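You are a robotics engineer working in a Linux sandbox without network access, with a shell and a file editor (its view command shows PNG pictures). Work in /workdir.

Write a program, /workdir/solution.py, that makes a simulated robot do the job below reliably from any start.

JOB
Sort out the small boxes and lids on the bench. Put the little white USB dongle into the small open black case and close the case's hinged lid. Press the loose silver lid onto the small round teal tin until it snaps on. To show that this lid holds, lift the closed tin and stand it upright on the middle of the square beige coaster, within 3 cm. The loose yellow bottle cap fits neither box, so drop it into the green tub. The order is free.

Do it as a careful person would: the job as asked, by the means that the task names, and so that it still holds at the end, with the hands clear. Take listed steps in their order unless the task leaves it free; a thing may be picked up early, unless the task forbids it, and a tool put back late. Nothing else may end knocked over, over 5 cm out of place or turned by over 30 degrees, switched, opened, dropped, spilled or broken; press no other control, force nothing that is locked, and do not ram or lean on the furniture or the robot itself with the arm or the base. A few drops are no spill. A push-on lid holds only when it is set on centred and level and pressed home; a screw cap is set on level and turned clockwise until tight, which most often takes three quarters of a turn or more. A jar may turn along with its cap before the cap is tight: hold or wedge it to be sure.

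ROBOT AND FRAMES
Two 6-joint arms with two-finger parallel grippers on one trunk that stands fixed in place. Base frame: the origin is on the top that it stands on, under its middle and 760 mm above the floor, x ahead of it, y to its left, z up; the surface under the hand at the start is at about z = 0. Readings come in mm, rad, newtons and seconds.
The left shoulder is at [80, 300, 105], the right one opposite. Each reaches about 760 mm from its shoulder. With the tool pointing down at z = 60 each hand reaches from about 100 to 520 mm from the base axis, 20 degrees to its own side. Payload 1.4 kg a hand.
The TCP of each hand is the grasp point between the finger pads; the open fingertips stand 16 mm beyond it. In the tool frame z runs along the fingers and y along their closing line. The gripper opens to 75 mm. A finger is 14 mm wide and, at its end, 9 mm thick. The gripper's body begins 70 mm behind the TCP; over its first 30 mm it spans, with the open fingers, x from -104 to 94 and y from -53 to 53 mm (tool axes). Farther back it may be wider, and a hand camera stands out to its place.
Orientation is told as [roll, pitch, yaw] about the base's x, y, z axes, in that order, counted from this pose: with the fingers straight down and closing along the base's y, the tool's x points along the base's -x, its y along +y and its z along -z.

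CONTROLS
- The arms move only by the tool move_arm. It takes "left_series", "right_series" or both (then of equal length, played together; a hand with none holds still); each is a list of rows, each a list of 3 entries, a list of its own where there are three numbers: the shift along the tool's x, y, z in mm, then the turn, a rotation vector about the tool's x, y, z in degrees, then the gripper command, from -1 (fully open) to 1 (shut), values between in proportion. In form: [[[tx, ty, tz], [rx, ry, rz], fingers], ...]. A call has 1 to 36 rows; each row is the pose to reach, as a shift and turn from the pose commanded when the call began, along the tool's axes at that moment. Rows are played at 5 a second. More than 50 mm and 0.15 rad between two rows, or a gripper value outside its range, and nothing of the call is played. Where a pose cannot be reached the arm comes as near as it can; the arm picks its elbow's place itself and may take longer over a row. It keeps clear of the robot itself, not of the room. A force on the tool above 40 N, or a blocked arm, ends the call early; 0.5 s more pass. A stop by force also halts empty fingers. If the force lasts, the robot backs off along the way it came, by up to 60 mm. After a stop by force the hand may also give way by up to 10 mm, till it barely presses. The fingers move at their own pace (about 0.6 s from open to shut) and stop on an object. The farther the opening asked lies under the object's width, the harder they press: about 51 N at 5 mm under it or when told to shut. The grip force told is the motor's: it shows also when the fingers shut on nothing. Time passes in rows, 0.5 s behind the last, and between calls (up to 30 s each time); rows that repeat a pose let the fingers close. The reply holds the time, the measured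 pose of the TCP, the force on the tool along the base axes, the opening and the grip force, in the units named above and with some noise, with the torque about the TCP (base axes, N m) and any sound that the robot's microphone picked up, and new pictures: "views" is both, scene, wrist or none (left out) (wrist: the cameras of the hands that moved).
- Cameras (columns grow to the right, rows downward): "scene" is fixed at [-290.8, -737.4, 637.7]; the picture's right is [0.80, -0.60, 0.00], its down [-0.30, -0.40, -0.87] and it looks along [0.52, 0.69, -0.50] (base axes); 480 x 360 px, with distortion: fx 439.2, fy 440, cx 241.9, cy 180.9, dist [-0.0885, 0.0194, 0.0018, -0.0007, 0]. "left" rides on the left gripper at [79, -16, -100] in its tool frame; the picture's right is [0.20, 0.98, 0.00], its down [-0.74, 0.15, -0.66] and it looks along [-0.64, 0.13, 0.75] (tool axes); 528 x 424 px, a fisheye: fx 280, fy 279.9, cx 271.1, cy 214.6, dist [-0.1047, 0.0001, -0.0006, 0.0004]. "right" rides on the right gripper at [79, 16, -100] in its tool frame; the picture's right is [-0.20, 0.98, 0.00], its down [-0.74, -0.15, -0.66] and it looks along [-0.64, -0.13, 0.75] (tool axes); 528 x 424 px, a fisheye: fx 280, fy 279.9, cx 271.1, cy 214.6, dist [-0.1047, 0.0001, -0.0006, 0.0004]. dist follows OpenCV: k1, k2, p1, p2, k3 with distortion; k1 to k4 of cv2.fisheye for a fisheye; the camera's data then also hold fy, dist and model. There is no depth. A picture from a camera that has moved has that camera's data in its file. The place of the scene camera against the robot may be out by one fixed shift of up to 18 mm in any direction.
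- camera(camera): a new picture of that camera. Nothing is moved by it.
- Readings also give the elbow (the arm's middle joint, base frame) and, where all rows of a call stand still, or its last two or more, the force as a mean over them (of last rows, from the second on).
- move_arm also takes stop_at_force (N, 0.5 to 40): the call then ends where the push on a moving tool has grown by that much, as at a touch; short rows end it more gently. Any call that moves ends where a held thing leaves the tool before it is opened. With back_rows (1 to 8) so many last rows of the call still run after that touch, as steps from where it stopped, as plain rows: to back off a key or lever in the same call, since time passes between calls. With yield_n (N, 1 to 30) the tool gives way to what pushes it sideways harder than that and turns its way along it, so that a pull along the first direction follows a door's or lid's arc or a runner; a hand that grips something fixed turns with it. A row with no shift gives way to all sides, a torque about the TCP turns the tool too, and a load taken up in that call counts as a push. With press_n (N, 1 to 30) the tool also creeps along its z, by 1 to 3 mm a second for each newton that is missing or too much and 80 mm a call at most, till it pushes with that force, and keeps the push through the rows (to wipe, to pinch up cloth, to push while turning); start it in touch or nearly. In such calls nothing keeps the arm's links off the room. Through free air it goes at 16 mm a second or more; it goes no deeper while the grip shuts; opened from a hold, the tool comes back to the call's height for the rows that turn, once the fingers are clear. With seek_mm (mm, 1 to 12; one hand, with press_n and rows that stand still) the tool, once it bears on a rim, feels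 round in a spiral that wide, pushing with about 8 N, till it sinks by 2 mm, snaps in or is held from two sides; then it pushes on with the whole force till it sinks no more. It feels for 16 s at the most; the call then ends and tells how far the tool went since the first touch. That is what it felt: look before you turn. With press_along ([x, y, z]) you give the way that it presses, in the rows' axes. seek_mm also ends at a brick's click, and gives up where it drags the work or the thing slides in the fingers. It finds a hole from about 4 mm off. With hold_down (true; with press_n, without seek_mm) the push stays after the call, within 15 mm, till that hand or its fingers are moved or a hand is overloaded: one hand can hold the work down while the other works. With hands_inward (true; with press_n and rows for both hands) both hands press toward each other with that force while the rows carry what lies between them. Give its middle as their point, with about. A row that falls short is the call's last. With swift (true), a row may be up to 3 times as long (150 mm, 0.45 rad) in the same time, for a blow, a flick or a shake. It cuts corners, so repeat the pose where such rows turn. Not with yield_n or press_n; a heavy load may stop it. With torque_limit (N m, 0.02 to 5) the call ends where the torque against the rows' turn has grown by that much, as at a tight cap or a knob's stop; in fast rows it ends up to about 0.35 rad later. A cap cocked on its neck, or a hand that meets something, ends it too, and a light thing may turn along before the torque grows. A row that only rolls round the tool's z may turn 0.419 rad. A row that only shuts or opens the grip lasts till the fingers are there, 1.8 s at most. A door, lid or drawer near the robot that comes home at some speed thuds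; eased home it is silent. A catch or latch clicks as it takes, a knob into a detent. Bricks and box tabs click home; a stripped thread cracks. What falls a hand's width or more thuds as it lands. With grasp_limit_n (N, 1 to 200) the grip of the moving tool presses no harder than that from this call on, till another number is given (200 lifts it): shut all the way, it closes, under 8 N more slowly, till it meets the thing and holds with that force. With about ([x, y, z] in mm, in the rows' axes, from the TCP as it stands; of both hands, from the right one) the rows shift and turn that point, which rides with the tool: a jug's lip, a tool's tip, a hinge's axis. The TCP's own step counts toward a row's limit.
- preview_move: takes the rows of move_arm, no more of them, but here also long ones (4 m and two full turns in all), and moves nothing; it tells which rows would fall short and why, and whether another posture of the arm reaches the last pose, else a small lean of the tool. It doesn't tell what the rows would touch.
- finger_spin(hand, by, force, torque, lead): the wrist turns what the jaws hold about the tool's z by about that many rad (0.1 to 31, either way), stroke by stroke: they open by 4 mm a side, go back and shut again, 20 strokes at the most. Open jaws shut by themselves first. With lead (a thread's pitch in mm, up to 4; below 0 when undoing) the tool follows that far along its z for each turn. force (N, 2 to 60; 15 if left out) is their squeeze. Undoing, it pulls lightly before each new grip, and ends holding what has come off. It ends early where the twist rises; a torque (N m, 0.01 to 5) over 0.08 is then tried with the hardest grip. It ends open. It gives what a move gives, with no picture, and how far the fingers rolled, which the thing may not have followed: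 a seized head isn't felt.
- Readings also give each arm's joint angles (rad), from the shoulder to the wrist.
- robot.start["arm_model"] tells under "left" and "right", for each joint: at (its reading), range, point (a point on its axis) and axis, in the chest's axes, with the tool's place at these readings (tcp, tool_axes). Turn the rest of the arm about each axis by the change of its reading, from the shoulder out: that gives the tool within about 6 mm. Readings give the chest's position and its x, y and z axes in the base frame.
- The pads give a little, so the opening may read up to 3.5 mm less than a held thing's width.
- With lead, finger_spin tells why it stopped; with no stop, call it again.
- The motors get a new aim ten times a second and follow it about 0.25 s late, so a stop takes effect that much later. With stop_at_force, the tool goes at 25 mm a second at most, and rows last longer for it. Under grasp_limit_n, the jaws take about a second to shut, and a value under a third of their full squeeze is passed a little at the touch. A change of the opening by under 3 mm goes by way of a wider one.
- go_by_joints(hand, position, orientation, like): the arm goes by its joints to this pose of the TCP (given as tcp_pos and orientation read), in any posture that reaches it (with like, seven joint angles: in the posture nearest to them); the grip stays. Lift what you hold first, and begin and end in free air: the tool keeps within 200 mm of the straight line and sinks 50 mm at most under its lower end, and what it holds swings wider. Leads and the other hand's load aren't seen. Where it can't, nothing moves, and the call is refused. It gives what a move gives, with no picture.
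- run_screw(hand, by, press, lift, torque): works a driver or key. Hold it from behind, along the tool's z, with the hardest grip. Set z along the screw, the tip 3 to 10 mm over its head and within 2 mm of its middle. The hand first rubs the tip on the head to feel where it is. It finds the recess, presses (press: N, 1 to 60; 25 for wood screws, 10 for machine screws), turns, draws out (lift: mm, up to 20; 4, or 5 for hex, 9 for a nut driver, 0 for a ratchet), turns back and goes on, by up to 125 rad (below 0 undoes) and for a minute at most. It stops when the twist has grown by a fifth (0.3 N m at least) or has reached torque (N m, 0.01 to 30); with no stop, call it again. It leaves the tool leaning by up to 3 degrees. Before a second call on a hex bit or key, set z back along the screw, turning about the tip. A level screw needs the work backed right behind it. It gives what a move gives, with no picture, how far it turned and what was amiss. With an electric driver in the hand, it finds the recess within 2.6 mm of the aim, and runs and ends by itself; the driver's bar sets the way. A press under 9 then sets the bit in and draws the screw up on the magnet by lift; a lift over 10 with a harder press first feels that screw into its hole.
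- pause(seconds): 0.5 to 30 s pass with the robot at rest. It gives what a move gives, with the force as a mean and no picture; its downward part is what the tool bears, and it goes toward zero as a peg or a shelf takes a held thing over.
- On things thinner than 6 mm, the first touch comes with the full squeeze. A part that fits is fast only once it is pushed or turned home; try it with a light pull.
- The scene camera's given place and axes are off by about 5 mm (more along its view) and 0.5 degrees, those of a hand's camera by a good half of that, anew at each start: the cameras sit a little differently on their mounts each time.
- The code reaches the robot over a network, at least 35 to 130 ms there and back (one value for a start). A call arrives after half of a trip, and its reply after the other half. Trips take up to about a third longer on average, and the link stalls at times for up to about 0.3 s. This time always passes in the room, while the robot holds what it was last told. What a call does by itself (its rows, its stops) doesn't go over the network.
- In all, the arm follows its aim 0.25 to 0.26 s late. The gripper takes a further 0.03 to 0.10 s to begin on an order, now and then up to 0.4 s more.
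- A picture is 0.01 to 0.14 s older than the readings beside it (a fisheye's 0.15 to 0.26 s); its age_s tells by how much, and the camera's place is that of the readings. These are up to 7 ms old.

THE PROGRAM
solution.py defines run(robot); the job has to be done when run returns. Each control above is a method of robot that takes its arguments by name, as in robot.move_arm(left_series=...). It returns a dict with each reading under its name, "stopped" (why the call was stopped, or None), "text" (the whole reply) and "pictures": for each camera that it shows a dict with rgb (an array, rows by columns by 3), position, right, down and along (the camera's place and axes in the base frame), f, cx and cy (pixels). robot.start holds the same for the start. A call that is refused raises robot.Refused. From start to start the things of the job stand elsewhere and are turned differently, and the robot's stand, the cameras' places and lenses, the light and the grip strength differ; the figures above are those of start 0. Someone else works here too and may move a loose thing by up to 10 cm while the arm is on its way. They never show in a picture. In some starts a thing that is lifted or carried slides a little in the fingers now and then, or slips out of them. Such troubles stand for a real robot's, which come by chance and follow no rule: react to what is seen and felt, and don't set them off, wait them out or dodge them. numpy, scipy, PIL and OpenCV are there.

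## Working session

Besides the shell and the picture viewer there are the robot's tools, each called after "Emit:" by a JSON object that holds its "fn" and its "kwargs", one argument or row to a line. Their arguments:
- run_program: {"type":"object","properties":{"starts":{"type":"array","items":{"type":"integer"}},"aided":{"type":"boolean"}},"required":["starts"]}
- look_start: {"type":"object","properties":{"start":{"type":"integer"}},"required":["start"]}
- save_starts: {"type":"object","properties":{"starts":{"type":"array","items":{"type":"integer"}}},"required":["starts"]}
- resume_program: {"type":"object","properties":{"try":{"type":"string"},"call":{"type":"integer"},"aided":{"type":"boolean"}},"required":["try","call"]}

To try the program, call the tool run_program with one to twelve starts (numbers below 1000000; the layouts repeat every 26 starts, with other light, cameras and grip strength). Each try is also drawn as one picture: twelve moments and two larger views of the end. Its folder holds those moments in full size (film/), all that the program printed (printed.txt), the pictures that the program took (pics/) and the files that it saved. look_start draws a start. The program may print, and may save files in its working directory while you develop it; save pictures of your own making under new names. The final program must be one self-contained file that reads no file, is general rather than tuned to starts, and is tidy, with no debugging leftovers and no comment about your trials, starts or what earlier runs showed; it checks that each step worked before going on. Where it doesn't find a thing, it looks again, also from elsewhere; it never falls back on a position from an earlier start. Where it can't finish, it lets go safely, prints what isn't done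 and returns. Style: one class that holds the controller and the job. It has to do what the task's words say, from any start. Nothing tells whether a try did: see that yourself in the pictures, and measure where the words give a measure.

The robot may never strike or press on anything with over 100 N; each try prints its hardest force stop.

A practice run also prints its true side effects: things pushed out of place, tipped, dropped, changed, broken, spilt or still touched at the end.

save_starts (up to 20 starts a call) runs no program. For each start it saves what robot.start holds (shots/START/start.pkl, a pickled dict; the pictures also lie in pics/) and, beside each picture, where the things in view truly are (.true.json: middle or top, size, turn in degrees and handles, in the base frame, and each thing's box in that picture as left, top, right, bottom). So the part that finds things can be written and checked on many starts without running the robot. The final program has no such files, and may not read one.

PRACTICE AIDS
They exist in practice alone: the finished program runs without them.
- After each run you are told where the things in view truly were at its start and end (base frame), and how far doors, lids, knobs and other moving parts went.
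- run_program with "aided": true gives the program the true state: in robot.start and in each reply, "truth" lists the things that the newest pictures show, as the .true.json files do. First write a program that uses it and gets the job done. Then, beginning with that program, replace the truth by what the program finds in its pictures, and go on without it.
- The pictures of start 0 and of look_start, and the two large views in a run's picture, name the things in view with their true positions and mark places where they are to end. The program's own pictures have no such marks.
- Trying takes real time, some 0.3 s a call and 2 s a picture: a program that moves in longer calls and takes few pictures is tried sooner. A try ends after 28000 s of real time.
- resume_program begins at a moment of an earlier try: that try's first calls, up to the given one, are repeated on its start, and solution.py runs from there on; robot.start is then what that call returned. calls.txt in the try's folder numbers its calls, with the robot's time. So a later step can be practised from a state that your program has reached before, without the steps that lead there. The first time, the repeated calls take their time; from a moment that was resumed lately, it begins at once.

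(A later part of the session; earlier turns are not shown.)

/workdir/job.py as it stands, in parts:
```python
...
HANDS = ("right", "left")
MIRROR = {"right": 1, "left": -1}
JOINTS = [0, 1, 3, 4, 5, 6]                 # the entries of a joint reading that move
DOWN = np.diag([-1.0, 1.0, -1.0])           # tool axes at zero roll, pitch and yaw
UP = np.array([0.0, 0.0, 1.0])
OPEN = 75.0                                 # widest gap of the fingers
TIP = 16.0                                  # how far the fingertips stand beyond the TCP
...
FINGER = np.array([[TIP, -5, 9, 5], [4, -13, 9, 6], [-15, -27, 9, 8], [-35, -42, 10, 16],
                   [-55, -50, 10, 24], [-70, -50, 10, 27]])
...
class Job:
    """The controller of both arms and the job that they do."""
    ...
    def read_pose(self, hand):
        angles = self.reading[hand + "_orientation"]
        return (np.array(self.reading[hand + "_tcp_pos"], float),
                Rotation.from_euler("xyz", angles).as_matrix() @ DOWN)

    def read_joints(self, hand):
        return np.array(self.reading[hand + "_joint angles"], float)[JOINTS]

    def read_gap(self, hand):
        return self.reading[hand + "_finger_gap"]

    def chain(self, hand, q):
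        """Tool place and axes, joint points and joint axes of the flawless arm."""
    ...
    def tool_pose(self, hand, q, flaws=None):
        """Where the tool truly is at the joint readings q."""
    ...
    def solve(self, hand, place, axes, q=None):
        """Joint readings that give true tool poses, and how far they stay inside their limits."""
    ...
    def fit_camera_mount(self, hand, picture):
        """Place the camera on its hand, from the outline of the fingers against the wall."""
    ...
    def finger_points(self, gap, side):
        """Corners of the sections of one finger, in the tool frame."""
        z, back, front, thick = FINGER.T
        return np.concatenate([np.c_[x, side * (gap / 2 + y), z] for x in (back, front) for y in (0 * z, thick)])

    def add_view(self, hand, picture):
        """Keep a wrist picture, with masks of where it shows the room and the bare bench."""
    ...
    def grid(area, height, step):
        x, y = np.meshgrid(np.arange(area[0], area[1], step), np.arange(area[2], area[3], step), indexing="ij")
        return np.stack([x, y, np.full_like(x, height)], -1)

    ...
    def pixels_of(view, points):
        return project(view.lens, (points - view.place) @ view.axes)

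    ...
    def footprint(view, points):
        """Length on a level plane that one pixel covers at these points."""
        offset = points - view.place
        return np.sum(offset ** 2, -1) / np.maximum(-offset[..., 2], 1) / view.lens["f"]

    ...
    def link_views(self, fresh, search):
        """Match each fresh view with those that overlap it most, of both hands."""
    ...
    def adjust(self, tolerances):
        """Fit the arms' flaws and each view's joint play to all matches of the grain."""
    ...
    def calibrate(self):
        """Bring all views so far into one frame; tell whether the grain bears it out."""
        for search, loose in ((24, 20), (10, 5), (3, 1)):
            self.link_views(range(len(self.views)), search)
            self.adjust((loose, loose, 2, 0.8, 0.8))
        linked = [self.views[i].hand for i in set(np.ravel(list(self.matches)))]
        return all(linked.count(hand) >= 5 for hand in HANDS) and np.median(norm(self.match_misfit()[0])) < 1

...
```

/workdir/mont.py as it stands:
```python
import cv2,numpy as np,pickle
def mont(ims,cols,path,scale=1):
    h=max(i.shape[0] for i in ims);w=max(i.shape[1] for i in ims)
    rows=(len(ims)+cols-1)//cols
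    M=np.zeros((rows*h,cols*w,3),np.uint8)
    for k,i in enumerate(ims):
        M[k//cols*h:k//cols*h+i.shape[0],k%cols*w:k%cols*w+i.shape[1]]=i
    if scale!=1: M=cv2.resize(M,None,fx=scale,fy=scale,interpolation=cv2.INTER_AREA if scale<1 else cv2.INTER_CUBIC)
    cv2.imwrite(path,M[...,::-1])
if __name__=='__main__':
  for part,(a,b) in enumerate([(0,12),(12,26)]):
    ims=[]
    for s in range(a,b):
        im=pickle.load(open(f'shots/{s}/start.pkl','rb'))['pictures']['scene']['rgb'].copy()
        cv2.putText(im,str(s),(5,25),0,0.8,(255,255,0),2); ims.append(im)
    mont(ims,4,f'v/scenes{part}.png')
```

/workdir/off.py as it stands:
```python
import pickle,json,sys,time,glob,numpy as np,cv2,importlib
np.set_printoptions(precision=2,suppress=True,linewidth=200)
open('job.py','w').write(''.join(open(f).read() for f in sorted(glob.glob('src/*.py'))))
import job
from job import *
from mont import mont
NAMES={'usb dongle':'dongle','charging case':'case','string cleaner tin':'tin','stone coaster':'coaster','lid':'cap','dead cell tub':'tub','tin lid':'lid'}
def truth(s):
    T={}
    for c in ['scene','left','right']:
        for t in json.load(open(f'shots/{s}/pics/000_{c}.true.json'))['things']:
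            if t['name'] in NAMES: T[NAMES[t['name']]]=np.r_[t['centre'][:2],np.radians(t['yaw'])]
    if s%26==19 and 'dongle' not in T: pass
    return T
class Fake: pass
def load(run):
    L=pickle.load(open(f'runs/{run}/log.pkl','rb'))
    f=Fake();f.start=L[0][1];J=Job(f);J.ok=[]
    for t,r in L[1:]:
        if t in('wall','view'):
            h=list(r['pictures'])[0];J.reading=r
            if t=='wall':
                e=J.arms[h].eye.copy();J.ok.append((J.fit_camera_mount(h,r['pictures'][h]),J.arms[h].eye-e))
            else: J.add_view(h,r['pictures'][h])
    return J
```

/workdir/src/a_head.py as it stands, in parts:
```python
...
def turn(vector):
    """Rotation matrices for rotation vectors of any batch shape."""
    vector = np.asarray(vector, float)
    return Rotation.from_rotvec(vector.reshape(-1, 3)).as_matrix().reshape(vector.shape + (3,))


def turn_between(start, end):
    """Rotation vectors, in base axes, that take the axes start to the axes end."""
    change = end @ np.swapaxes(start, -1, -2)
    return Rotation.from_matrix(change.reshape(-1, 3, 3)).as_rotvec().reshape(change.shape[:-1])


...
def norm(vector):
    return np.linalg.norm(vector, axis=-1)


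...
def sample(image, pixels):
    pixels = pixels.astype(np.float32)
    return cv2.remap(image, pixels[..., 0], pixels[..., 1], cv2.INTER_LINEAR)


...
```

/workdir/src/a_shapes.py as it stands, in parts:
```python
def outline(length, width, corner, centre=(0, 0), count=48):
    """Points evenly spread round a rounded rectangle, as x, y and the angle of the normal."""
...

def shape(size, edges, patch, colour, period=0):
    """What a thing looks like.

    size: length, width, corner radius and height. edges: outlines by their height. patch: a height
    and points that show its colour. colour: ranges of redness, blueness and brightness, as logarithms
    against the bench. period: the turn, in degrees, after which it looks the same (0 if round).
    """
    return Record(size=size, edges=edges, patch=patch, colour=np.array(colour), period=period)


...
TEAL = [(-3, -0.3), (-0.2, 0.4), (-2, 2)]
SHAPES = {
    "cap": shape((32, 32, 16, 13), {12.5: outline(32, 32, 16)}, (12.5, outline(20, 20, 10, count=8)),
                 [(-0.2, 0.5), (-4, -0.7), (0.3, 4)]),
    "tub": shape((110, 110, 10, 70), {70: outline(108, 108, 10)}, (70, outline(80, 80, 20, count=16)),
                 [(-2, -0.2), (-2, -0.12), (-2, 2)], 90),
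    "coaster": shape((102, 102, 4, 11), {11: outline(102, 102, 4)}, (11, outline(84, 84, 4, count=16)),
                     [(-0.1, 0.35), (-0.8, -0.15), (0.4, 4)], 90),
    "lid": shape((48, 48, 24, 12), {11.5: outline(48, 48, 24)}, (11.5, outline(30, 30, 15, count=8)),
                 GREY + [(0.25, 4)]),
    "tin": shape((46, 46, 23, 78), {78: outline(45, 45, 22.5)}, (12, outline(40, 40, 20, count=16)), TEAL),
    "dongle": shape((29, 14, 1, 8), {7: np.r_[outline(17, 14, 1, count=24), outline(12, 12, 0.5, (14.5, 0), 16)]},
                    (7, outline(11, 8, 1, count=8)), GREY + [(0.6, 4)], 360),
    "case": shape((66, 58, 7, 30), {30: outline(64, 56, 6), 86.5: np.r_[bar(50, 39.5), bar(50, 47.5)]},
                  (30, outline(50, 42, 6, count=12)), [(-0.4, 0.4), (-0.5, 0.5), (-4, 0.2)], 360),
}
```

View /workdir/v/a.png

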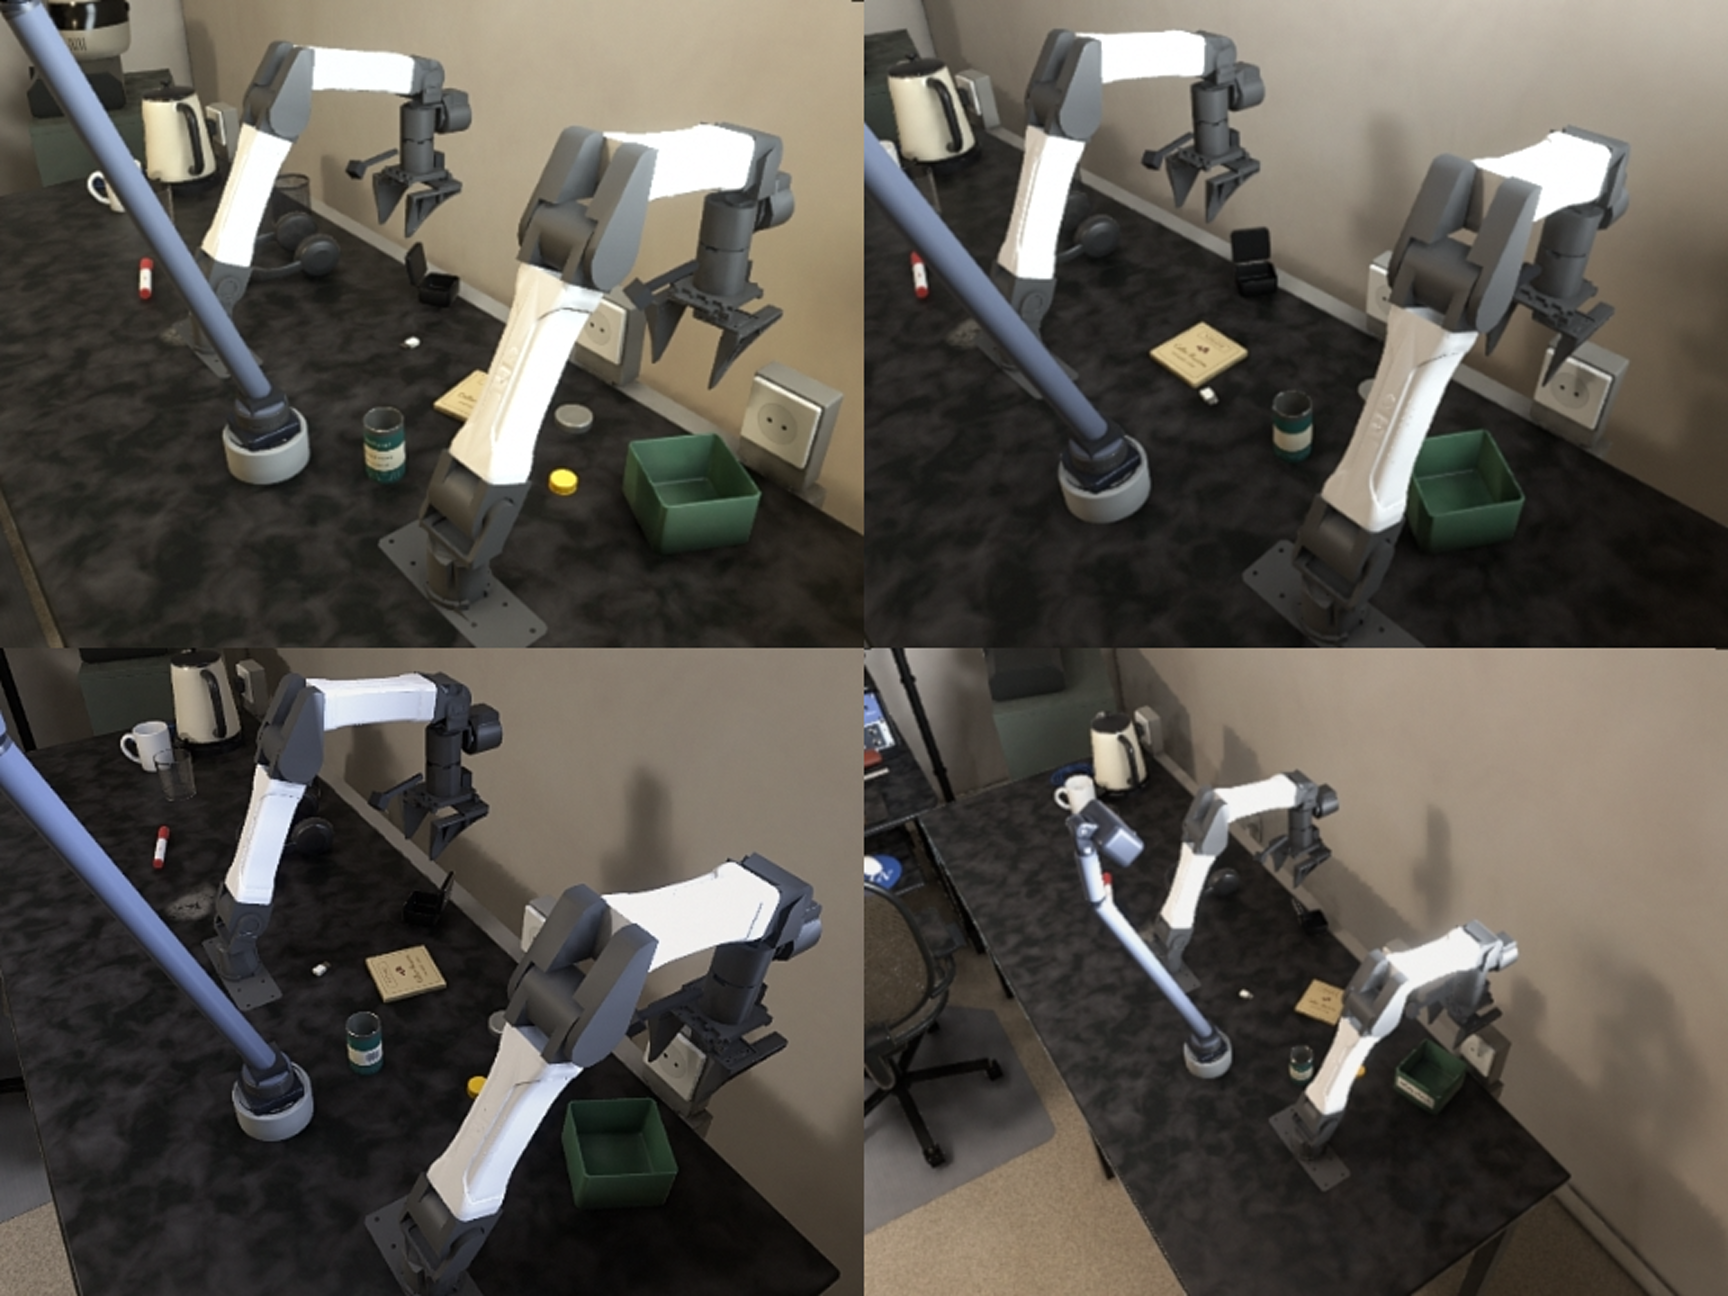

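```bash
cd /workdir && cat >> src/d_find.py <<'E'
    def look(self, hand):
        """Take a wrist picture and tie it into the map."""
        view = self.add_view(hand, self.photograph(hand))
        for search in (8, 3):
            self.link_views([len(self.views) - 1], search)
            self.adjust((5, 0.8, 0.8) if search > 3 else (0.8, 0.8))
        return view

    def in_sight(self, name, view):
        """The share of a thing's outline that no finger hides in this view."""
        thing = self.things[name]
        height, edge = next(iter(SHAPES[name].edges.items()))
        points = thing.place + np.c_[edge[:, :2], np.full(len(edge), height)] @ turn(UP * thing.yaw).T
        seen = sample(view.clear, self.pixels_of(view, points)[None])[0]
        return np.mean(seen * (self.footprint(view, points) < 2))

    def follow(self, name, view):
        """Bring a thing's place up to date from one view; tell whether the view shows it."""
        least = SHAPES[name].least
        found = self.search(name, [view], self.things[name].place, 8)
        if found.score < 1.3 * least:
            elsewhere = self.search(name, [view], self.things[name].place, 130)
            found = elsewhere if elsewhere.score > found.score + 0.1 else found
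        if found.score > least:
            self.things[name] = found
        return found.score > least

    def survey(self, hands=HANDS):
        """Picture the whole bench from above and return the views."""
        first = len(self.views)
        for hand in hands:
            self.park(self.other(hand))
            for pose in SURVEY:
                self.travel(hand, self.posture(hand, *pose))
                self.add_view(hand, self.photograph(hand))
            self.park(hand)
        return self.views[first:]

E
cat > src/e_plan.py <<'E'
    # ------------------------------------------------------------------ planning

    @staticmethod
    def other(hand):
        return HANDS[hand == HANDS[0]]

    def posture(self, hand, radius, bearing, height, yaw=0, pitch=0, roll=0):
        """Joints for a pose told about the arm's own foot, in degrees that count toward the middle."""
        bearing, yaw, pitch, roll = np.radians([bearing, yaw, pitch, roll]) * (MIRROR[hand], MIRROR[hand], 1, MIRROR[hand])
        facing = turn(UP * bearing)
        place = self.arms[hand].point[0] * (1, 1, 0) + facing @ (radius, 0, height)
        q, _ = self.solve(hand, place, facing @ turn([roll, 0, 0]) @ turn([0, pitch, 0]) @ turn(UP * yaw) @ DOWN)
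        return np.clip(q, *(self.arms[hand].limits + (0.04, -0.04)).T)

    def hand_points(self, hand, opening):
        """Points on the fingers, the gripper's body and its camera, in the tool frame."""
        fingers = [self.finger_points(opening, side) for side in (-1, 1)]
        between = [(points + np.roll(points, shift, 0)) / 2 for points in fingers for shift in (1, 2 * len(FINGER))]
        body = self.grid((-100, 11, -54, 55), -70.0, 27).reshape(-1, 3)
        camera = self.arms[hand].eye + self.grid((-18, 19, -20, 21), 25.0, 18).reshape(-1, 3)
        wrist = np.c_[outline(90, 90, 45, (-55, 0), 8)[:, :2], np.full(8, -190)]
        return np.concatenate(fingers + between + [body, camera, wrist])

    def obstacles(self, ignore):
        """Upright blocks as place, yaw, size and wall thickness (0 if solid)."""
        blocks = [(np.array([x, y, 0]), 0.0, size, 0) for x, y, size in FIXTURES]
        for name, thing in self.things.items():
            if name in ignore:
                continue
            blocks.append((thing.place, thing.yaw, SHAPES[name].size, WALLS.get(name, 0)))
            if name == "case":
                blocks += [(thing.place + turn(UP * thing.yaw) @ (0, y, 0), thing.yaw, size, 0) for y, size in OPEN_LID]
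        return blocks

    def clearance(self, points, ignore=()):
        """The least distance from each set of points to what stands on the bench."""
        least = np.inf
        for place, yaw, (length, width, corner, height), wall in self.obstacles(ignore):
            local = (points - place) @ turn(UP * yaw)
            beyond = np.abs(local[..., :2]) - (length / 2 - corner, width / 2 - corner)
            aside = norm(np.maximum(beyond, 0)) + np.minimum(beyond.max(-1), 0) - corner
            if wall:
                aside = np.maximum(aside, -aside - wall)
            above = local[..., 2] - height
            distance = np.hypot(np.maximum(aside, 0), np.maximum(above, 0)) + np.minimum(np.maximum(aside, above), 0)
            least = np.minimum(least, distance.min(-1))
        return least

    def choose(self, hands, path, opening, anchor=PINCH, yaws=YAWS, tilts=TILTS, ignore=()):
        """The best hand and bearing of the tool for taking its anchor point along a path."""
        yaw, tilt = (values.ravel() for values in np.meshgrid(yaws, tilts))
        axes = turn(yaw[:, None] * UP) @ turn(tilt[:, None] * (0, 1, 0)) @ DOWN
        places = np.asarray(path)[:, None] - axes @ anchor
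        options = []
        for hand in hands:
            q, margin = self.solve(hand, places, axes)
            points = places[..., None, :] + self.hand_points(hand, opening) @ np.swapaxes(axes, 1, 2)
            room, margin = self.clearance(points, ignore).min(0), margin.min(0)
            merit = (np.minimum(room, 8) / 4 + np.minimum(room, 25) / 40 + 3 * np.minimum(margin, 0.15)
                     - 1.5 * np.abs(tilt) - 0.1 * np.abs(q[-1, :, 5]) - 0.1 * np.abs(q[-1, :, 0])
                     - 10 * (room < 0) - 100 * (margin < 0.03))
            k = merit.argmax()
            options.append(Record(hand=hand, axes=axes[k], tilt=tilt[k], anchor=anchor, q=q[0, k],
                                  merit=merit[k], room=room[k]))
        return max(options, key=lambda option: option.merit)

E
cat > src/f_move.py <<'E'
    # ------------------------------------------------------------------ moving

    def play(self, hand, places, axes, rest=2, **options):
        """Send poses, as the robot reads them, in as many calls as they need; tell what stopped them."""
        arm = self.arms[hand]
        grip = float(np.clip(1 - 2 * arm.opening / OPEN, -1, 1))
        poses = list(zip(places, axes)) + [(places[-1], axes[-1])] * rest
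        for first in range(0, len(poses), 36):
            start, start_axes = arm.aim
            batch = poses[first:first + 36]
            rows = [[((place - start) @ start_axes).tolist(),
                     np.degrees(turn_between(start_axes, frame) @ start_axes).tolist(), grip] for place, frame in batch]
            self.reading = self.robot.move_arm(**{hand + "_series": rows}, **options)
            stopped = self.reading["stopped"] or next((key for key in self.reading if "out of reach" in key), None)
            arm.aim = self.read_pose(hand) if stopped or "press_n" in options else batch[-1]
            if arm.held and self.read_gap(hand) < arm.held.width - 5:
                name, arm.held = arm.held.name, None
                raise RuntimeError(f"the {name} slipped out of the fingers")
            if stopped:
                return stopped
        return None

    def stay(self, hand, rows=2, **options):
        place, axes = self.arms[hand].aim
        return self.play(hand, [place], [axes], rows - 1, **options)

    def photograph(self, hand):
        self.stay(hand, views="wrist")
        return self.reading["pictures"][hand]

    def set_fingers(self, hand, opening):
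        arm = self.arms[hand]
        if opening != arm.opening:
            arm.opening = opening
            self.stay(hand, 5)

    def aimed_joints(self, hand):
        """The joints that belong to the pose last commanded."""
        arm = self.arms[hand]
        q = self.read_joints(hand)
        place, axes = self.tool_pose(hand, q)
        read, read_axes = self.read_pose(hand)
        return self.solve(hand, place + arm.aim[0] - read, axes @ read_axes.T @ arm.aim[1], q)[0]

    def run_through(self, hand, corners, step, **options):
        """Move through postures, straight in the joints, easing in and out."""
        corners = np.array([self.aimed_joints(hand), *corners])
        fine = np.concatenate([np.linspace(a, b, 12)[:-1] for a, b in zip(corners, corners[1:])] + [corners[-1:]])
        places, axes, _, _ = self.chain(hand, fine)
        effort = np.maximum(norm(np.diff(places, axis=0)) / step, norm(turn_between(axes[:-1], axes[1:])) / 0.12)
        run = np.r_[0, np.cumsum(effort + 1e-9)]
        paces = np.ones(int(np.ceil(run[-1])) + 1)
        paces[[0, -1]] = 0.5
        spots = np.cumsum(paces) / paces.sum() * run[-1]
        places, axes, _, _ = self.chain(hand, np.stack([np.interp(spots, run, joint) for joint in fine.T], 1))
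        return self.play(hand, places, axes, **options)

    def travel(self, hand, goal, level=False):
        """Go to a posture over everything in the way; what the hand holds stays as low as it may."""
        arm = self.arms[hand]
        start = self.read_joints(hand)
        points = self.hand_points(hand, self.read_gap(hand))
        if arm.held:
            points = np.r_[points, arm.held.points]
        routes = []
        for lift in np.arange(0, 0.7, 0.06):
            raised = np.linspace(start, goal, 16) + lift * RAISE
            places, axes = self.tool_pose(hand, raised)
            swept = places[:, None] + points @ np.swapaxes(axes, 1, 2)
            room = self.clearance(swept)
            if not arm.held and norm(places[0, :2] - places[-1, :2]) > 40:
                room = np.minimum(room, swept[..., 2].min(1) - TALLEST)
            if lift and (np.any(raised < arm.limits[:, 0]) or np.any(raised > arm.limits[:, 1])):
                break
            routes.append((min(room.min(), 15) - lift, [raised[0], raised[-1], goal]))
        self.require_free(self.run_through(hand, max(routes, key=lambda route: route[0])[1], 25 if arm.held else 40))

    def slide(self, plan, path, step=12, **options):
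        """Take the plan's anchor point along straight lines; tell what stopped it."""
        q = self.read_joints(plan.hand)
        corners = [self.anchor_place(plan), *path]
        fine = np.concatenate([np.linspace(a, b, 4)[1:] for a, b in zip(corners, corners[1:])])
        q, margin = self.solve(plan.hand, fine - plan.axes @ plan.anchor, plan.axes, q)
        if margin.min() < 0:
            raise RuntimeError(f"the {plan.hand} hand does not reach that far")
        return self.run_through(plan.hand, q, step, **options)

    def anchor_place(self, plan):
        place, axes = self.tool_pose(plan.hand, self.read_joints(plan.hand))
        return place + axes @ plan.anchor

    def settle(self, plan, target, within=0.6):
        """Go to the target and work off what the joints' friction leaves of the way."""
        hand = plan.hand
        goal, _ = self.solve(hand, target - plan.axes @ plan.anchor, plan.axes, self.read_joints(hand))
        self.require_free(self.slide(plan, [target]))
        for _ in range(6):
            if norm(self.anchor_place(plan) - target) < within:
                break
            place, axes, _, _ = self.chain(hand, self.aimed_joints(hand) + 0.8 * (goal - self.read_joints(hand)))
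            self.require_free(self.play(hand, [place], [axes], 1))

    @staticmethod
    def require_free(stopped):
        if stopped:
            raise RuntimeError(f"a move was cut short: {stopped}")

    def park(self, hand):
        goal = self.posture(hand, *PARK)
        if np.abs(goal - self.read_joints(hand)).max() > 0.15:
            self.travel(hand, goal)

E
python - <<'E'
s=open('/workdir/src/a_shapes.py').read()
s=s.replace("def shape(size, edges, patch, colour, period=0):","def shape(size, edges, patch, colour, least, period=0):")
s=s.replace("""    against the bench. period: the turn, in degrees, after which it looks the same (0 if round).""","""    against the bench. least: the score that counts as found. period: the turn, in degrees, after
    which it looks the same (0 if round).""")
s=s.replace("colour=np.array(colour), period=period)","colour=np.array(colour), least=least, period=period)")
s=s.replace("(0.3, 4)]),","(0.3, 4)], 0.5),").replace("(-2, 2)], 90)","(-2, 2)], 0.45, 90)").replace("(0.4, 4)], 90)","(0.4, 4)], 0.5, 90)")
s=s.replace("GREY + [(0.25, 4)]),","GREY + [(0.25, 4)], 0.65),").replace("count=16)), TEAL)","count=16)), TEAL, 0.3)").replace("(0.6, 4)], 360)","(0.6, 4)], 0.55, 360)").replace("(-4, 0.2)], 360)","(-4, 0.2)], 0.42, 360)")
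s=s.rstrip()+'''
WALLS = {"tub": 3, "case": 3}               # wall thickness of what a hand reaches into
HINGE = np.array([0.0, 29.0, 30.0])         # in the frame of the case
OPEN_LID = [(36, (66, 15, 2, 58)), (41, (66, 15, 2, 88))]
TALLEST = 88.0
# What never moves, as x, y and size: the camera pole, the arms' feet, the rail, its sockets, the wall.
FIXTURES = [(0, 0, (96, 96, 48, 400)), (60, 300, (90, 90, 45, 220)), (60, -300, (90, 90, 45, 220)),
            (520, 0, (110, 2000, 0, 25)), (500, -150, (100, 550, 0, 137)), (600, 0, (100, 2000, 0, 900))]

# Postures as radius, bearing, height, yaw, pitch and roll.
FACING_WALL = (300, 0, 250, 0, -50, 0)
SURVEY = [(230, -25, 150, 0, 0, 0), (200, 15, 150, 0, 0, 0), (200, 55, 150, 0, 0, 0), (310, 55, 150, 60, 0, 0),
          (330, 30, 145, -70, 0, 0), (330, 10, 150, 75, 0, -20), (320, -10, 150, -20, 0, 0)]
PARK = (220, -20, 160, 0, 0, 0)
RAISE = np.array([0, -1.0, 0, 0, 0, 0])     # the change of the joints that swings the hand up
YAWS = np.radians(np.arange(0, 360, 15))
TILTS = np.radians([0, -12, -24, -36])      # about the closing line, so that the pads stay upright
PINCH = np.array([2.0, 0.0, TIP - 6])       # the point between the ends of the pads


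'''
open('/workdir/src/a_shapes.py','w').write(s)
E
python - <<'E'
import os;os.chdir('/workdir')
import sys;sys.path.insert(0,'.')
from off import *
J=pickle.load(open('runs/007_start39/job.pkl','rb'))
a=J.arms['right'];print(a.limits,a.axis,a.at,a.point)
for r,z in((150,20),(250,20),(350,20),(420,20),(150,150),(300,150)):
    q=J.posture('right',r,0,z);print(r,z,q,[J.tool_pose('right',q+d)[0] for d in (0,.2*RAISE,np.array([0,0,-.2,0,0,0]),np.array([0,-.2,-.2,0,0,0]))])
E
```

```text
[[-2.58  3.02]
 [-1.54  2.06]
 [ 0.03  3.05]
 [-1.54  1.54]
 [ 0.03  3.11]
 [-2.06  2.06]] [[ 0.    0.    1.  ]
 [-0.    1.    0.  ]
 [-0.    1.    0.  ]
 [-0.    1.    0.  ]
 [-1.   -0.   -0.  ]
 [ 0.    0.01 -1.  ]] [0.   0.43 1.27 1.44 1.56 0.01] [[  60.  -299.9   64.2]
 [  80.  -299.8  105.1]
 [ 190.9 -299.4  344.7]
 [ 441.7 -298.5  371.4]
 [ 481.3 -298.4  297.4]
 [ 441.9 -298.4  262.1]]
150 20 [ 0.01 -0.18  2.41  0.95  1.6  -0.02] [array([ 210. , -299.9,   20. ]), array([ 223.61, -299.85,   47.76]), array([ 273.75, -300.  ,   63.54]), array([ 277.56, -299.87,  103.17])]
250 20 [ 0.01  0.2   2.04  0.94  1.6  -0.02] [array([ 310. , -299.9,   20. ]), array([ 321.6 , -299.75,   67.73]), array([ 374.1 , -299.91,   63.35]), array([ 375.92, -299.69,  123.03])]
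350 20 [ 0.01  0.55  1.54  1.08  1.6  -0.02] [array([ 409.99, -299.9 ,   20.  ]), array([ 419.68, -299.66,   87.73]), array([ 467.53, -299.84,   65.15]), array([ 467.19, -299.54,  143.54])]
420 20 [ 0.01  0.84  1.05  1.27  1.6  -0.02] [array([ 479.99, -299.9 ,   19.99]), array([ 488.4 , -299.6 ,  101.74]), array([ 527.76, -299.8 ,   66.19]), array([ 526.09, -299.45,  156.66])]
150 150 [ 0.01 -0.26  1.94  1.49  1.6  -0.02] [array([ 210.  , -299.9 ,  150.01]), array([ 197.95, -299.72,  175.45]), array([ 246.88, -299.97,  195.15]), array([ 225.1 , -299.71,  227.1 ])]
300 150 [ 0.01  0.31  1.37  1.49  1.6  -0.02] [array([ 359.99, -299.89,  150.  ]), array([ 344.9 , -299.62,  205.46]), array([ 396.84, -299.86,  195.11]), array([ 372.02, -299.53,  257.11])]
```

```bash
cd /workdir && python - <<'E'
s=open('src/f_move.py').read()
a=s.index("    def travel(");b=s.index("    def slide(")
s=s[:a]+'''    def raised(self, hand, q):
        """The posture lifted to each cruising height, leaning outward where the wrist needs it."""
        place, axes = self.tool_pose(hand, q)
        leans = turn(-np.arange(0, 0.9, 0.1)[:, None] * self.chain(hand, q)[3][1])
        lifts = np.maximum(CRUISE - place[2], 0)
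        options, margin = self.solve(hand, place + lifts[:, None, None] * UP, leans @ axes, q)
        return options[np.arange(len(lifts)), (margin > 0.02).argmax(1)]

    def travel(self, hand, goal):
        """Go to a posture over everything in the way; what the hand holds stays as low as it may."""
        arm = self.arms[hand]
        points = self.hand_points(hand, self.read_gap(hand))
        if arm.held:
            points = np.r_[points, arm.held.points]
        routes = np.linspace(self.raised(hand, self.read_joints(hand)), self.raised(hand, goal), 16)
        places, axes = self.tool_pose(hand, routes)
        swept = places[..., None, :] + points @ np.swapaxes(axes, -1, -2)
        room = self.clearance(swept).min(0)
        if not arm.held and norm(places[0, 0, :2] - places[-1, 0, :2]) > 60:
            room = np.minimum(room, swept[..., 2].min((0, 2)) - TALLEST)
        best = np.argmax(np.minimum(room, 18) - CRUISE / 50)
        self.require_free(self.run_through(hand, [routes[0, best], routes[-1, best], goal], 25 if arm.held else 40))

'''+s[b:]
open('src/f_move.py','w').write(s)
s=open('src/a_shapes.py').read()
s=s.replace("RAISE = np.array([0, -1.0, 0, 0, 0, 0])     # the change of the joints that swings the hand up\n","CRUISE = np.arange(40.0, 220.0, 12.0)       # heights at which a hand may cross the bench\n")
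open('src/a_shapes.py','w').write(s)
E
cat > src/g_job.py <<'E'
    # ------------------------------------------------------------------ handling things

    def approach(self, name, planner, opening=None):
        """Hover as planned and look; plan anew for as long as things turn out to lie elsewhere."""
        for _ in range(5):
            plan = planner()
            if plan.merit < -5:
                raise RuntimeError(f"no hand gets at the {name}")
            self.park(self.other(plan.hand))
            self.travel(plan.hand, plan.q)
            if opening is not None:
                self.set_fingers(plan.hand, opening)
            before = dict(self.things)
            view = self.look(plan.hand)
            for other in before:
                if other != name and other in SCENERY and self.in_sight(other, view) > 0.8:
                    self.follow(other, view)
            if not self.follow(name, view):
                raise RuntimeError(f"the {name} is not where it was")
            if all(norm(thing.place - self.things[key].place) < 10 for key, thing in before.items()):
                return plan
        raise RuntimeError(f"the {name} does not stay put")

    def grasp_plan(self, name, height, opening, hands=HANDS, yaws=YAWS, tilts=TILTS):
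        spot = self.things[name].place + height * UP
        return self.choose(hands, [spot + 50 * UP, spot + 25 * UP, spot], opening, yaws=yaws, tilts=tilts, ignore=[name])

    def grasp(self, plan, name, height, width):
        """Close the fingers on a thing below the hovering hand and lift it."""
        hand, thing = plan.hand, self.things[name]
        arm = self.arms[hand]
        spot = thing.place + (height + 7 * abs(np.sin(plan.tilt))) * UP
        self.settle(plan, spot + 22 * UP, 1.5)
        self.settle(plan, spot, 0.8)
        place, axes = self.tool_pose(hand, self.read_joints(hand))
        self.set_fingers(hand, 0.0)
        if not width - 5 < self.read_gap(hand) < width + 3:
            self.set_fingers(hand, min(OPEN, width + 20))
            raise RuntimeError(f"the fingers missed the {name}")
        foot = (thing.place - place) @ axes * (1, 0, 1)
        length, breadth, corner, tall = SHAPES[name].size
        rim = outline(length, breadth, corner, count=12)[:, :2] @ turn(UP * thing.yaw)[:2, :2].T
        points = np.concatenate([np.c_[rim, np.full(len(rim), z)] for z in (0, tall / 2, tall)])
        arm.held = Record(name=name, width=width, foot=foot, points=foot + points @ axes, up=UP @ axes)
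        self.require_free(self.slide(plan, [spot + 30 * UP]))

    def put_into(self, hand, name, floor, hover, opening):
        """Lower what the hand holds into the middle of an open box and let go."""
        arm = self.arms[hand]

        def planner():
            middle = self.things[name].place
            return self.choose([hand], [middle + z * UP for z in (hover, (hover + floor) / 2, floor)], opening,
                               anchor=arm.held.foot, ignore=[arm.held.name])

        plan = self.approach(name, planner)
        middle = self.things[name].place
        self.settle(plan, middle + hover * UP, 1.5)
        self.require_free(self.slide(plan, [middle + floor * UP]))
        arm.held = None
        self.set_fingers(hand, opening)
        self.require_free(self.slide(plan, [middle + hover * UP]))
        return self.look(hand)

    # ------------------------------------------------------------------ the job

    def get_ready(self):
        for hand in HANDS:
            for bearing in (0, 20, -20):
                self.travel(hand, self.posture(hand, FACING_WALL[0], bearing, *FACING_WALL[2:]))
                if self.fit_camera_mount(hand, self.photograph(hand)):
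                    break
        views = self.survey()
        self.calibrate()
        for name in SHAPES:
            self.things[name] = self.search(name, views)

    def drop_cap(self):
        plan = self.approach("cap", lambda: self.grasp_plan("cap", 8, 52, ["right"]), 52)
        self.grasp(plan, "cap", 8, 32)
        del self.things["cap"]
        self.put_into(plan.hand, "tub", 15, 90, 46)

    def stow_dongle(self):
        plan = self.approach("dongle", lambda: self.grasp_plan(
            "dongle", 6.5, 36, ["left"], self.things["dongle"].yaw + np.array([0, np.pi])), 36)
        self.grasp(plan, "dongle", 6.5, 14)
        del self.things["dongle"]
        self.put_into(plan.hand, "case", 8, 60, 22)

    def close_case(self):
        def path():
            case = self.things["case"]
            angles = np.radians(np.arange(100, 15, -10))
            arc = HINGE + np.c_[0 * angles, -42 * np.cos(angles) + 16 * np.sin(angles), 42 * np.sin(angles) + 16 * np.cos(angles)]
            return case.place + np.r_[[(0, 70, 110), (0, 70, 72)], arc, [(0, -12, 56)]] @ turn(UP * case.yaw).T

        plan = self.approach("case", lambda: self.choose(["left"], path(), 0, ignore=["case"]), 0)
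        way = path()
        self.require_free(self.slide(plan, way[:2]))
        self.require_free(self.slide(plan, way[2:], 5))
        self.stay(plan.hand, views="both")
        print("press", self.slide(plan, [way[-1] - 16 * UP], 3, stop_at_force=6), self.anchor_place(plan))
        self.require_free(self.slide(plan, [way[-1] + 50 * UP]))
        self.look(plan.hand)

    def cap_tin(self):
        plan = self.approach("lid", lambda: self.grasp_plan("lid", 8, 68, ["right"], tilts=[0]), 68)
        self.grasp(plan, "lid", 8, 48)
        del self.things["lid"]
        hand = plan.hand
        arm = self.arms[hand]

        def planner():
            return self.choose([hand], [self.things["tin"].place + z * UP for z in (108, 66)], 60,
                               anchor=arm.held.foot, tilts=[plan.tilt], ignore=["tin"])

        plan = self.approach("tin", planner)
        middle = self.things["tin"].place
        self.settle(plan, middle + 83 * UP, 0.4)
        self.look(hand)
        for _ in range(1):
            print("lower", self.slide(plan, [middle + 72 * UP], 2, stop_at_force=6), self.anchor_place(plan) - middle)
        self.look(hand)
        for force in (10, 20, 30):
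            self.stay(hand, 10, press_n=force)
            print("press", force, self.anchor_place(plan) - middle, self.reading["text"][-300:])
        self.look(hand)
        arm.held = None
        self.set_fingers(hand, 68)
        self.slide(plan, [middle + 110 * UP])
        self.look(hand)
        plan = self.grasp_plan("tin", 68, 68, ["right"], tilts=[0])
        self.travel(hand, plan.q)
        self.grasp(plan, "tin", 68, 48)
        del self.things["tin"]
        self.look(hand)
        plan = self.approach("coaster", lambda: self.choose([hand], [self.things["coaster"].place + z * UP for z in (35, 10)], 68,
                                                            anchor=arm.held.foot, tilts=[plan.tilt]))
        middle = self.things["coaster"].place
        self.settle(plan, middle + 17 * UP, 1.5)
        print("set", self.slide(plan, [middle + 8 * UP], 2, stop_at_force=6), self.anchor_place(plan) - middle)
        arm.held = None
        self.set_fingers(hand, 70)
        self.slide(plan, [middle + 60 * UP])
        self.look(hand)

    def run(self):
        self.get_ready()
        for step in (self.drop_cap, self.stow_dongle, self.close_case, self.cap_tin):
            try:
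                step()
            except RuntimeError as trouble:
                print(step.__name__, trouble)
        for hand in HANDS:
            self.park(hand)


def run(robot):
    Job(robot).run()
E
echo 'SCENERY = ("tub", "tin", "case", "coaster")' > /tmp/x && python - <<'E'
s=open('/workdir/src/a_shapes.py').read()
s=s.replace('WALLS = {','SCENERY = ("tub", "tin", "case", "coaster")     # what is large enough to be in the way\nWALLS = {')
open('/workdir/src/a_shapes.py','w').write(s)
E
cat > devtail.py <<'E'


# ---- development harness
import pickle, time, traceback, copy
np.set_printoptions(precision=1, suppress=True, linewidth=200)
_out = open('debug.txt', 'w')
def dbg(*a):
    print(*a, file=_out); _out.flush()
_print = print
def print(*a, **k):
    if 'file' in k: return _print(*a, **k)
    _print(*a); dbg('PRINT', *a)
class Spy:
    def __init__(s, r): s.r = r; s.start = r.start; s.Refused = r.Refused; s.n = 0; s.job = None; s.log = []
    def __getattr__(s, name):
        def call(**k):
            res = getattr(s.r, name)(**k); s.n += 1
            if name == 'move_arm':
                h = 'left' if 'left_series' in k else 'right'; rows = k[h + '_series']
                q = np.array(res[h + '_joint angles'])[JOINTS]; p, R = s.job.tool_pose(h, q)
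                extra = {a: b for a, b in res.items() if not a.startswith(('left_', 'right_', 'chest')) and a not in ('t', 'text', 'pictures', 'truth', 'stopped')}
                who = '<'.join(f.name for f in traceback.extract_stack()[-3:-7:-1] if f.name not in ('wrap', 'run_through', 'stay'))
                dbg('%3d t%.0f %s %s n%d' % (s.n, res['t'], h[0], who, len(rows)), {a: b for a, b in k.items() if 'series' not in a} or '', 'tcp', p, 'z', np.degrees(R[:2, 2]), 'F', np.array(res[h + '_wrist_force']), 'gap', res[h + '_finger_gap'], res['stopped'] or '', extra or '')
            s.log.append((name, k, {a: b for a, b in res.items() if a != 'pictures'}))
            return res
        return call
def _trace(name, show):
    f = getattr(Job, name)
    def wrap(self, *a, **k):
        t = time.time(); r = f(self, *a, **k); dbg('      *', name, show(self, a, k, r), '%.1fs' % (time.time() - t)); return r
    setattr(Job, name, wrap)
_trace('search', lambda s, a, k, r: '%s %dv %s -> %s yaw %.0f score %.2f e %.2f c %.2f' % (a[0], len(a[1]), a[3:], r.place[:2], np.degrees(r.yaw), r.score, r.edges, r.colour))
_trace('choose', lambda s, a, k, r: '%s yaw %.0f tilt %.0f merit %.2f room %.1f' % (r.hand, np.degrees(np.arctan2(-r.axes[0, 1], r.axes[1, 1])), np.degrees(r.tilt), r.merit, r.room))
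_trace('look', lambda s, a, k, r: 'view %d matches %d play %s' % (len(s.views) - 1, sum(len(m) for p, m in s.matches.items() if len(s.views) - 1 in p), np.degrees(r.play).round(2).tolist()))
_trace('calibrate', lambda s, a, k, r: '%s %s' % (r, [np.degrees(s.arms[h].flaws[:6]) for h in HANDS]))
_trace('fit_camera_mount', lambda s, a, k, r: '%s %s' % (r, s.arms[a[0]].eye))
_add = Job.add_view
def add_view(self, hand, picture):
    v = _add(self, hand, picture); v.call = self.robot.n; v.held = copy.deepcopy(self.arms[hand].held); v.gap = self.read_gap(hand); v.things = dict(self.things); return v
Job.add_view = add_view
def run(robot):
    spy = Spy(robot); job = spy.job = Job(spy)
    try:
        job.run()
    except Exception:
        print(traceback.format_exc()[-1500:])
    finally:
        for v in job.views:
            v.grain = None; v.tones = v.tones.astype(np.float16); v.clear = v.clear.astype(np.uint8); v.bare = v.bare.astype(np.uint8)
        pickle.dump(({k: v for k, v in job.__dict__.items() if k != 'robot'}, spy.log), open('state.pkl', 'wb'))
E
cat > build.sh <<'E'
#!/bin/bash
cd /workdir; cat src/*.py > job.py
if [ "$1" = final ]; then cp job.py solution.py; else cat job.py devtail.py $2 > solution.py; fi
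python -m pyflakes job.py 2>/dev/null; python -c "import ast;ast.parse(open('solution.py').read())"
E
chmod +x build.sh; ./build.sh; df -h /workdir | tail -1
```

```text
/dev/vda        252G  3.2G   78G   4% /
```

Emit:
{"fn": "run_program", "kwargs": {
  "starts": [4]
}}

```text
start 4: the program ran to its end; ended at 292 s after 124 calls; force stops 0; side effects: none; picture: runs/010_start4/film.png
truly, at the start (base frame, mm): usb dongle middle [186.0, 25.0, 4.0], turned -149.0 degrees; charging case middle [317.0, 216.0, 15.0], turned 179.0 degrees; charging case lid middle [317.0, 177.0, 58.0], turned to 100.0 degrees (shut 0.0, open 100.0); string cleaner tin middle [212.0, -178.0, 39.0], turned 117.0 degrees; stone coaster middle [287.0, 1.0, 6.0], turned -154.0 degrees; lid middle [250.0, -310.0, 7.0], turned 0.0 degrees; dead cell tub middle [276.0, -491.0, 35.0], turned -122.0 degrees; tin lid middle [350.0, -230.0, 6.0], turned 0.0 degrees; headphones middle [270.0, 430.0, 37.0], turned 80.0 degrees; pen pot middle [380.0, 590.0, 49.0], turned 0.0 degrees; marker pen middle [50.0, 530.0, 9.0], turned 70.0 degrees
truly, at the end (base frame, mm): usb dongle middle [251.0, 63.0, 4.0], turned -50.0 degrees; charging case middle [317.0, 216.0, 15.0], turned 180.0 degrees; charging case lid middle [317.0, 216.0, 36.0], turned to -0.0 degrees (shut 0.0, open 100.0); string cleaner tin middle [211.0, -177.0, 39.0], turned 123.0 degrees; stone coaster middle [287.0, 1.0, 6.0], turned -154.0 degrees; lid middle [274.0, -492.0, 11.0], turned -31.0 degrees; dead cell tub middle [273.0, -497.0, 35.0], turned -123.0 degrees; headphones middle [270.0, 430.0, 37.0], turned 80.0 degrees; pen pot middle [380.0, 590.0, 49.0], turned 0.0 degrees; marker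 pen middle [50.0, 530.0, 9.0], turned 70.0 degrees; tin lid middle [326.0, -5.0, 17.0], turned -88.0 degrees; tumbler middle [150.0, 750.0, 46.0], turned 0.0 degrees
truly, parts that move: charging case lid turns from 0 (shut) to 100 (open) degrees: 100 at the start, -0 to 100 on the way, -0 at the end
stow_dongle the dongle slipped out of the fingers
press stopped in row 7 (left hand): the force on the tool changed by as much as was asked; the commanded pose now lies on the row's line, as far along as the tool got [294.8 234.6  47.1]
lower stopped in row 6 (right hand): the force on the tool changed by as much as was asked; the commanded pose now lies on the row's line, as far along as the tool got [-0.5 -0.  77.4]
press 10 [-0.6 -0.5 76.3] _grasp_force: 55.4
right_joint angles: [0.658, -0.131, 0.0, 2.068, 1.199, 1.564, 0.126]
right_elbow: [47.5, -309.9, 366.6]
right joints allow a turn about the tool's z of: [2.094, -2.269]
chest position: [-0.1, 0.1, 105.0]
chest axes: [[1.0, 0.0, 0.0001], [0.0, 1.0, -0.0001], [-0.0001, 0.0001, 1.0]]
press 20 [-2.4 -2.5 73.6] _grasp_force: 55.7
right_joint angles: [0.656, -0.133, 0.0, 2.082, 1.194, 1.564, 0.126]
right_elbow: [47.5, -309.9, 366.6]
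right joints allow a turn about the tool's z of: [2.094, -2.269]
chest position: [-0.1, 0.1, 105.0]
chest axes: [[1.0, 0.0, 0.0001], [0.0, 1.0, -0.0001], [-0.0001, 0.0001, 1.0]]
press 30 [-6.  -5.  68.2] _grasp_force: 55.6
right_joint angles: [0.656, -0.131, 0.0, 2.105, 1.185, 1.562, 0.127]
right_elbow: [51.0, -308.6, 367.3]
right joints allow a turn about the tool's z of: [2.094, -2.269]
chest position: [-0.1, 0.1, 105.0]
chest axes: [[1.0, 0.0, 0.0002], [0.0, 1.0, -0.0002], [-0.0002, 0.0002, 1.0]]
set None [7.4 6.4 5.8]
```

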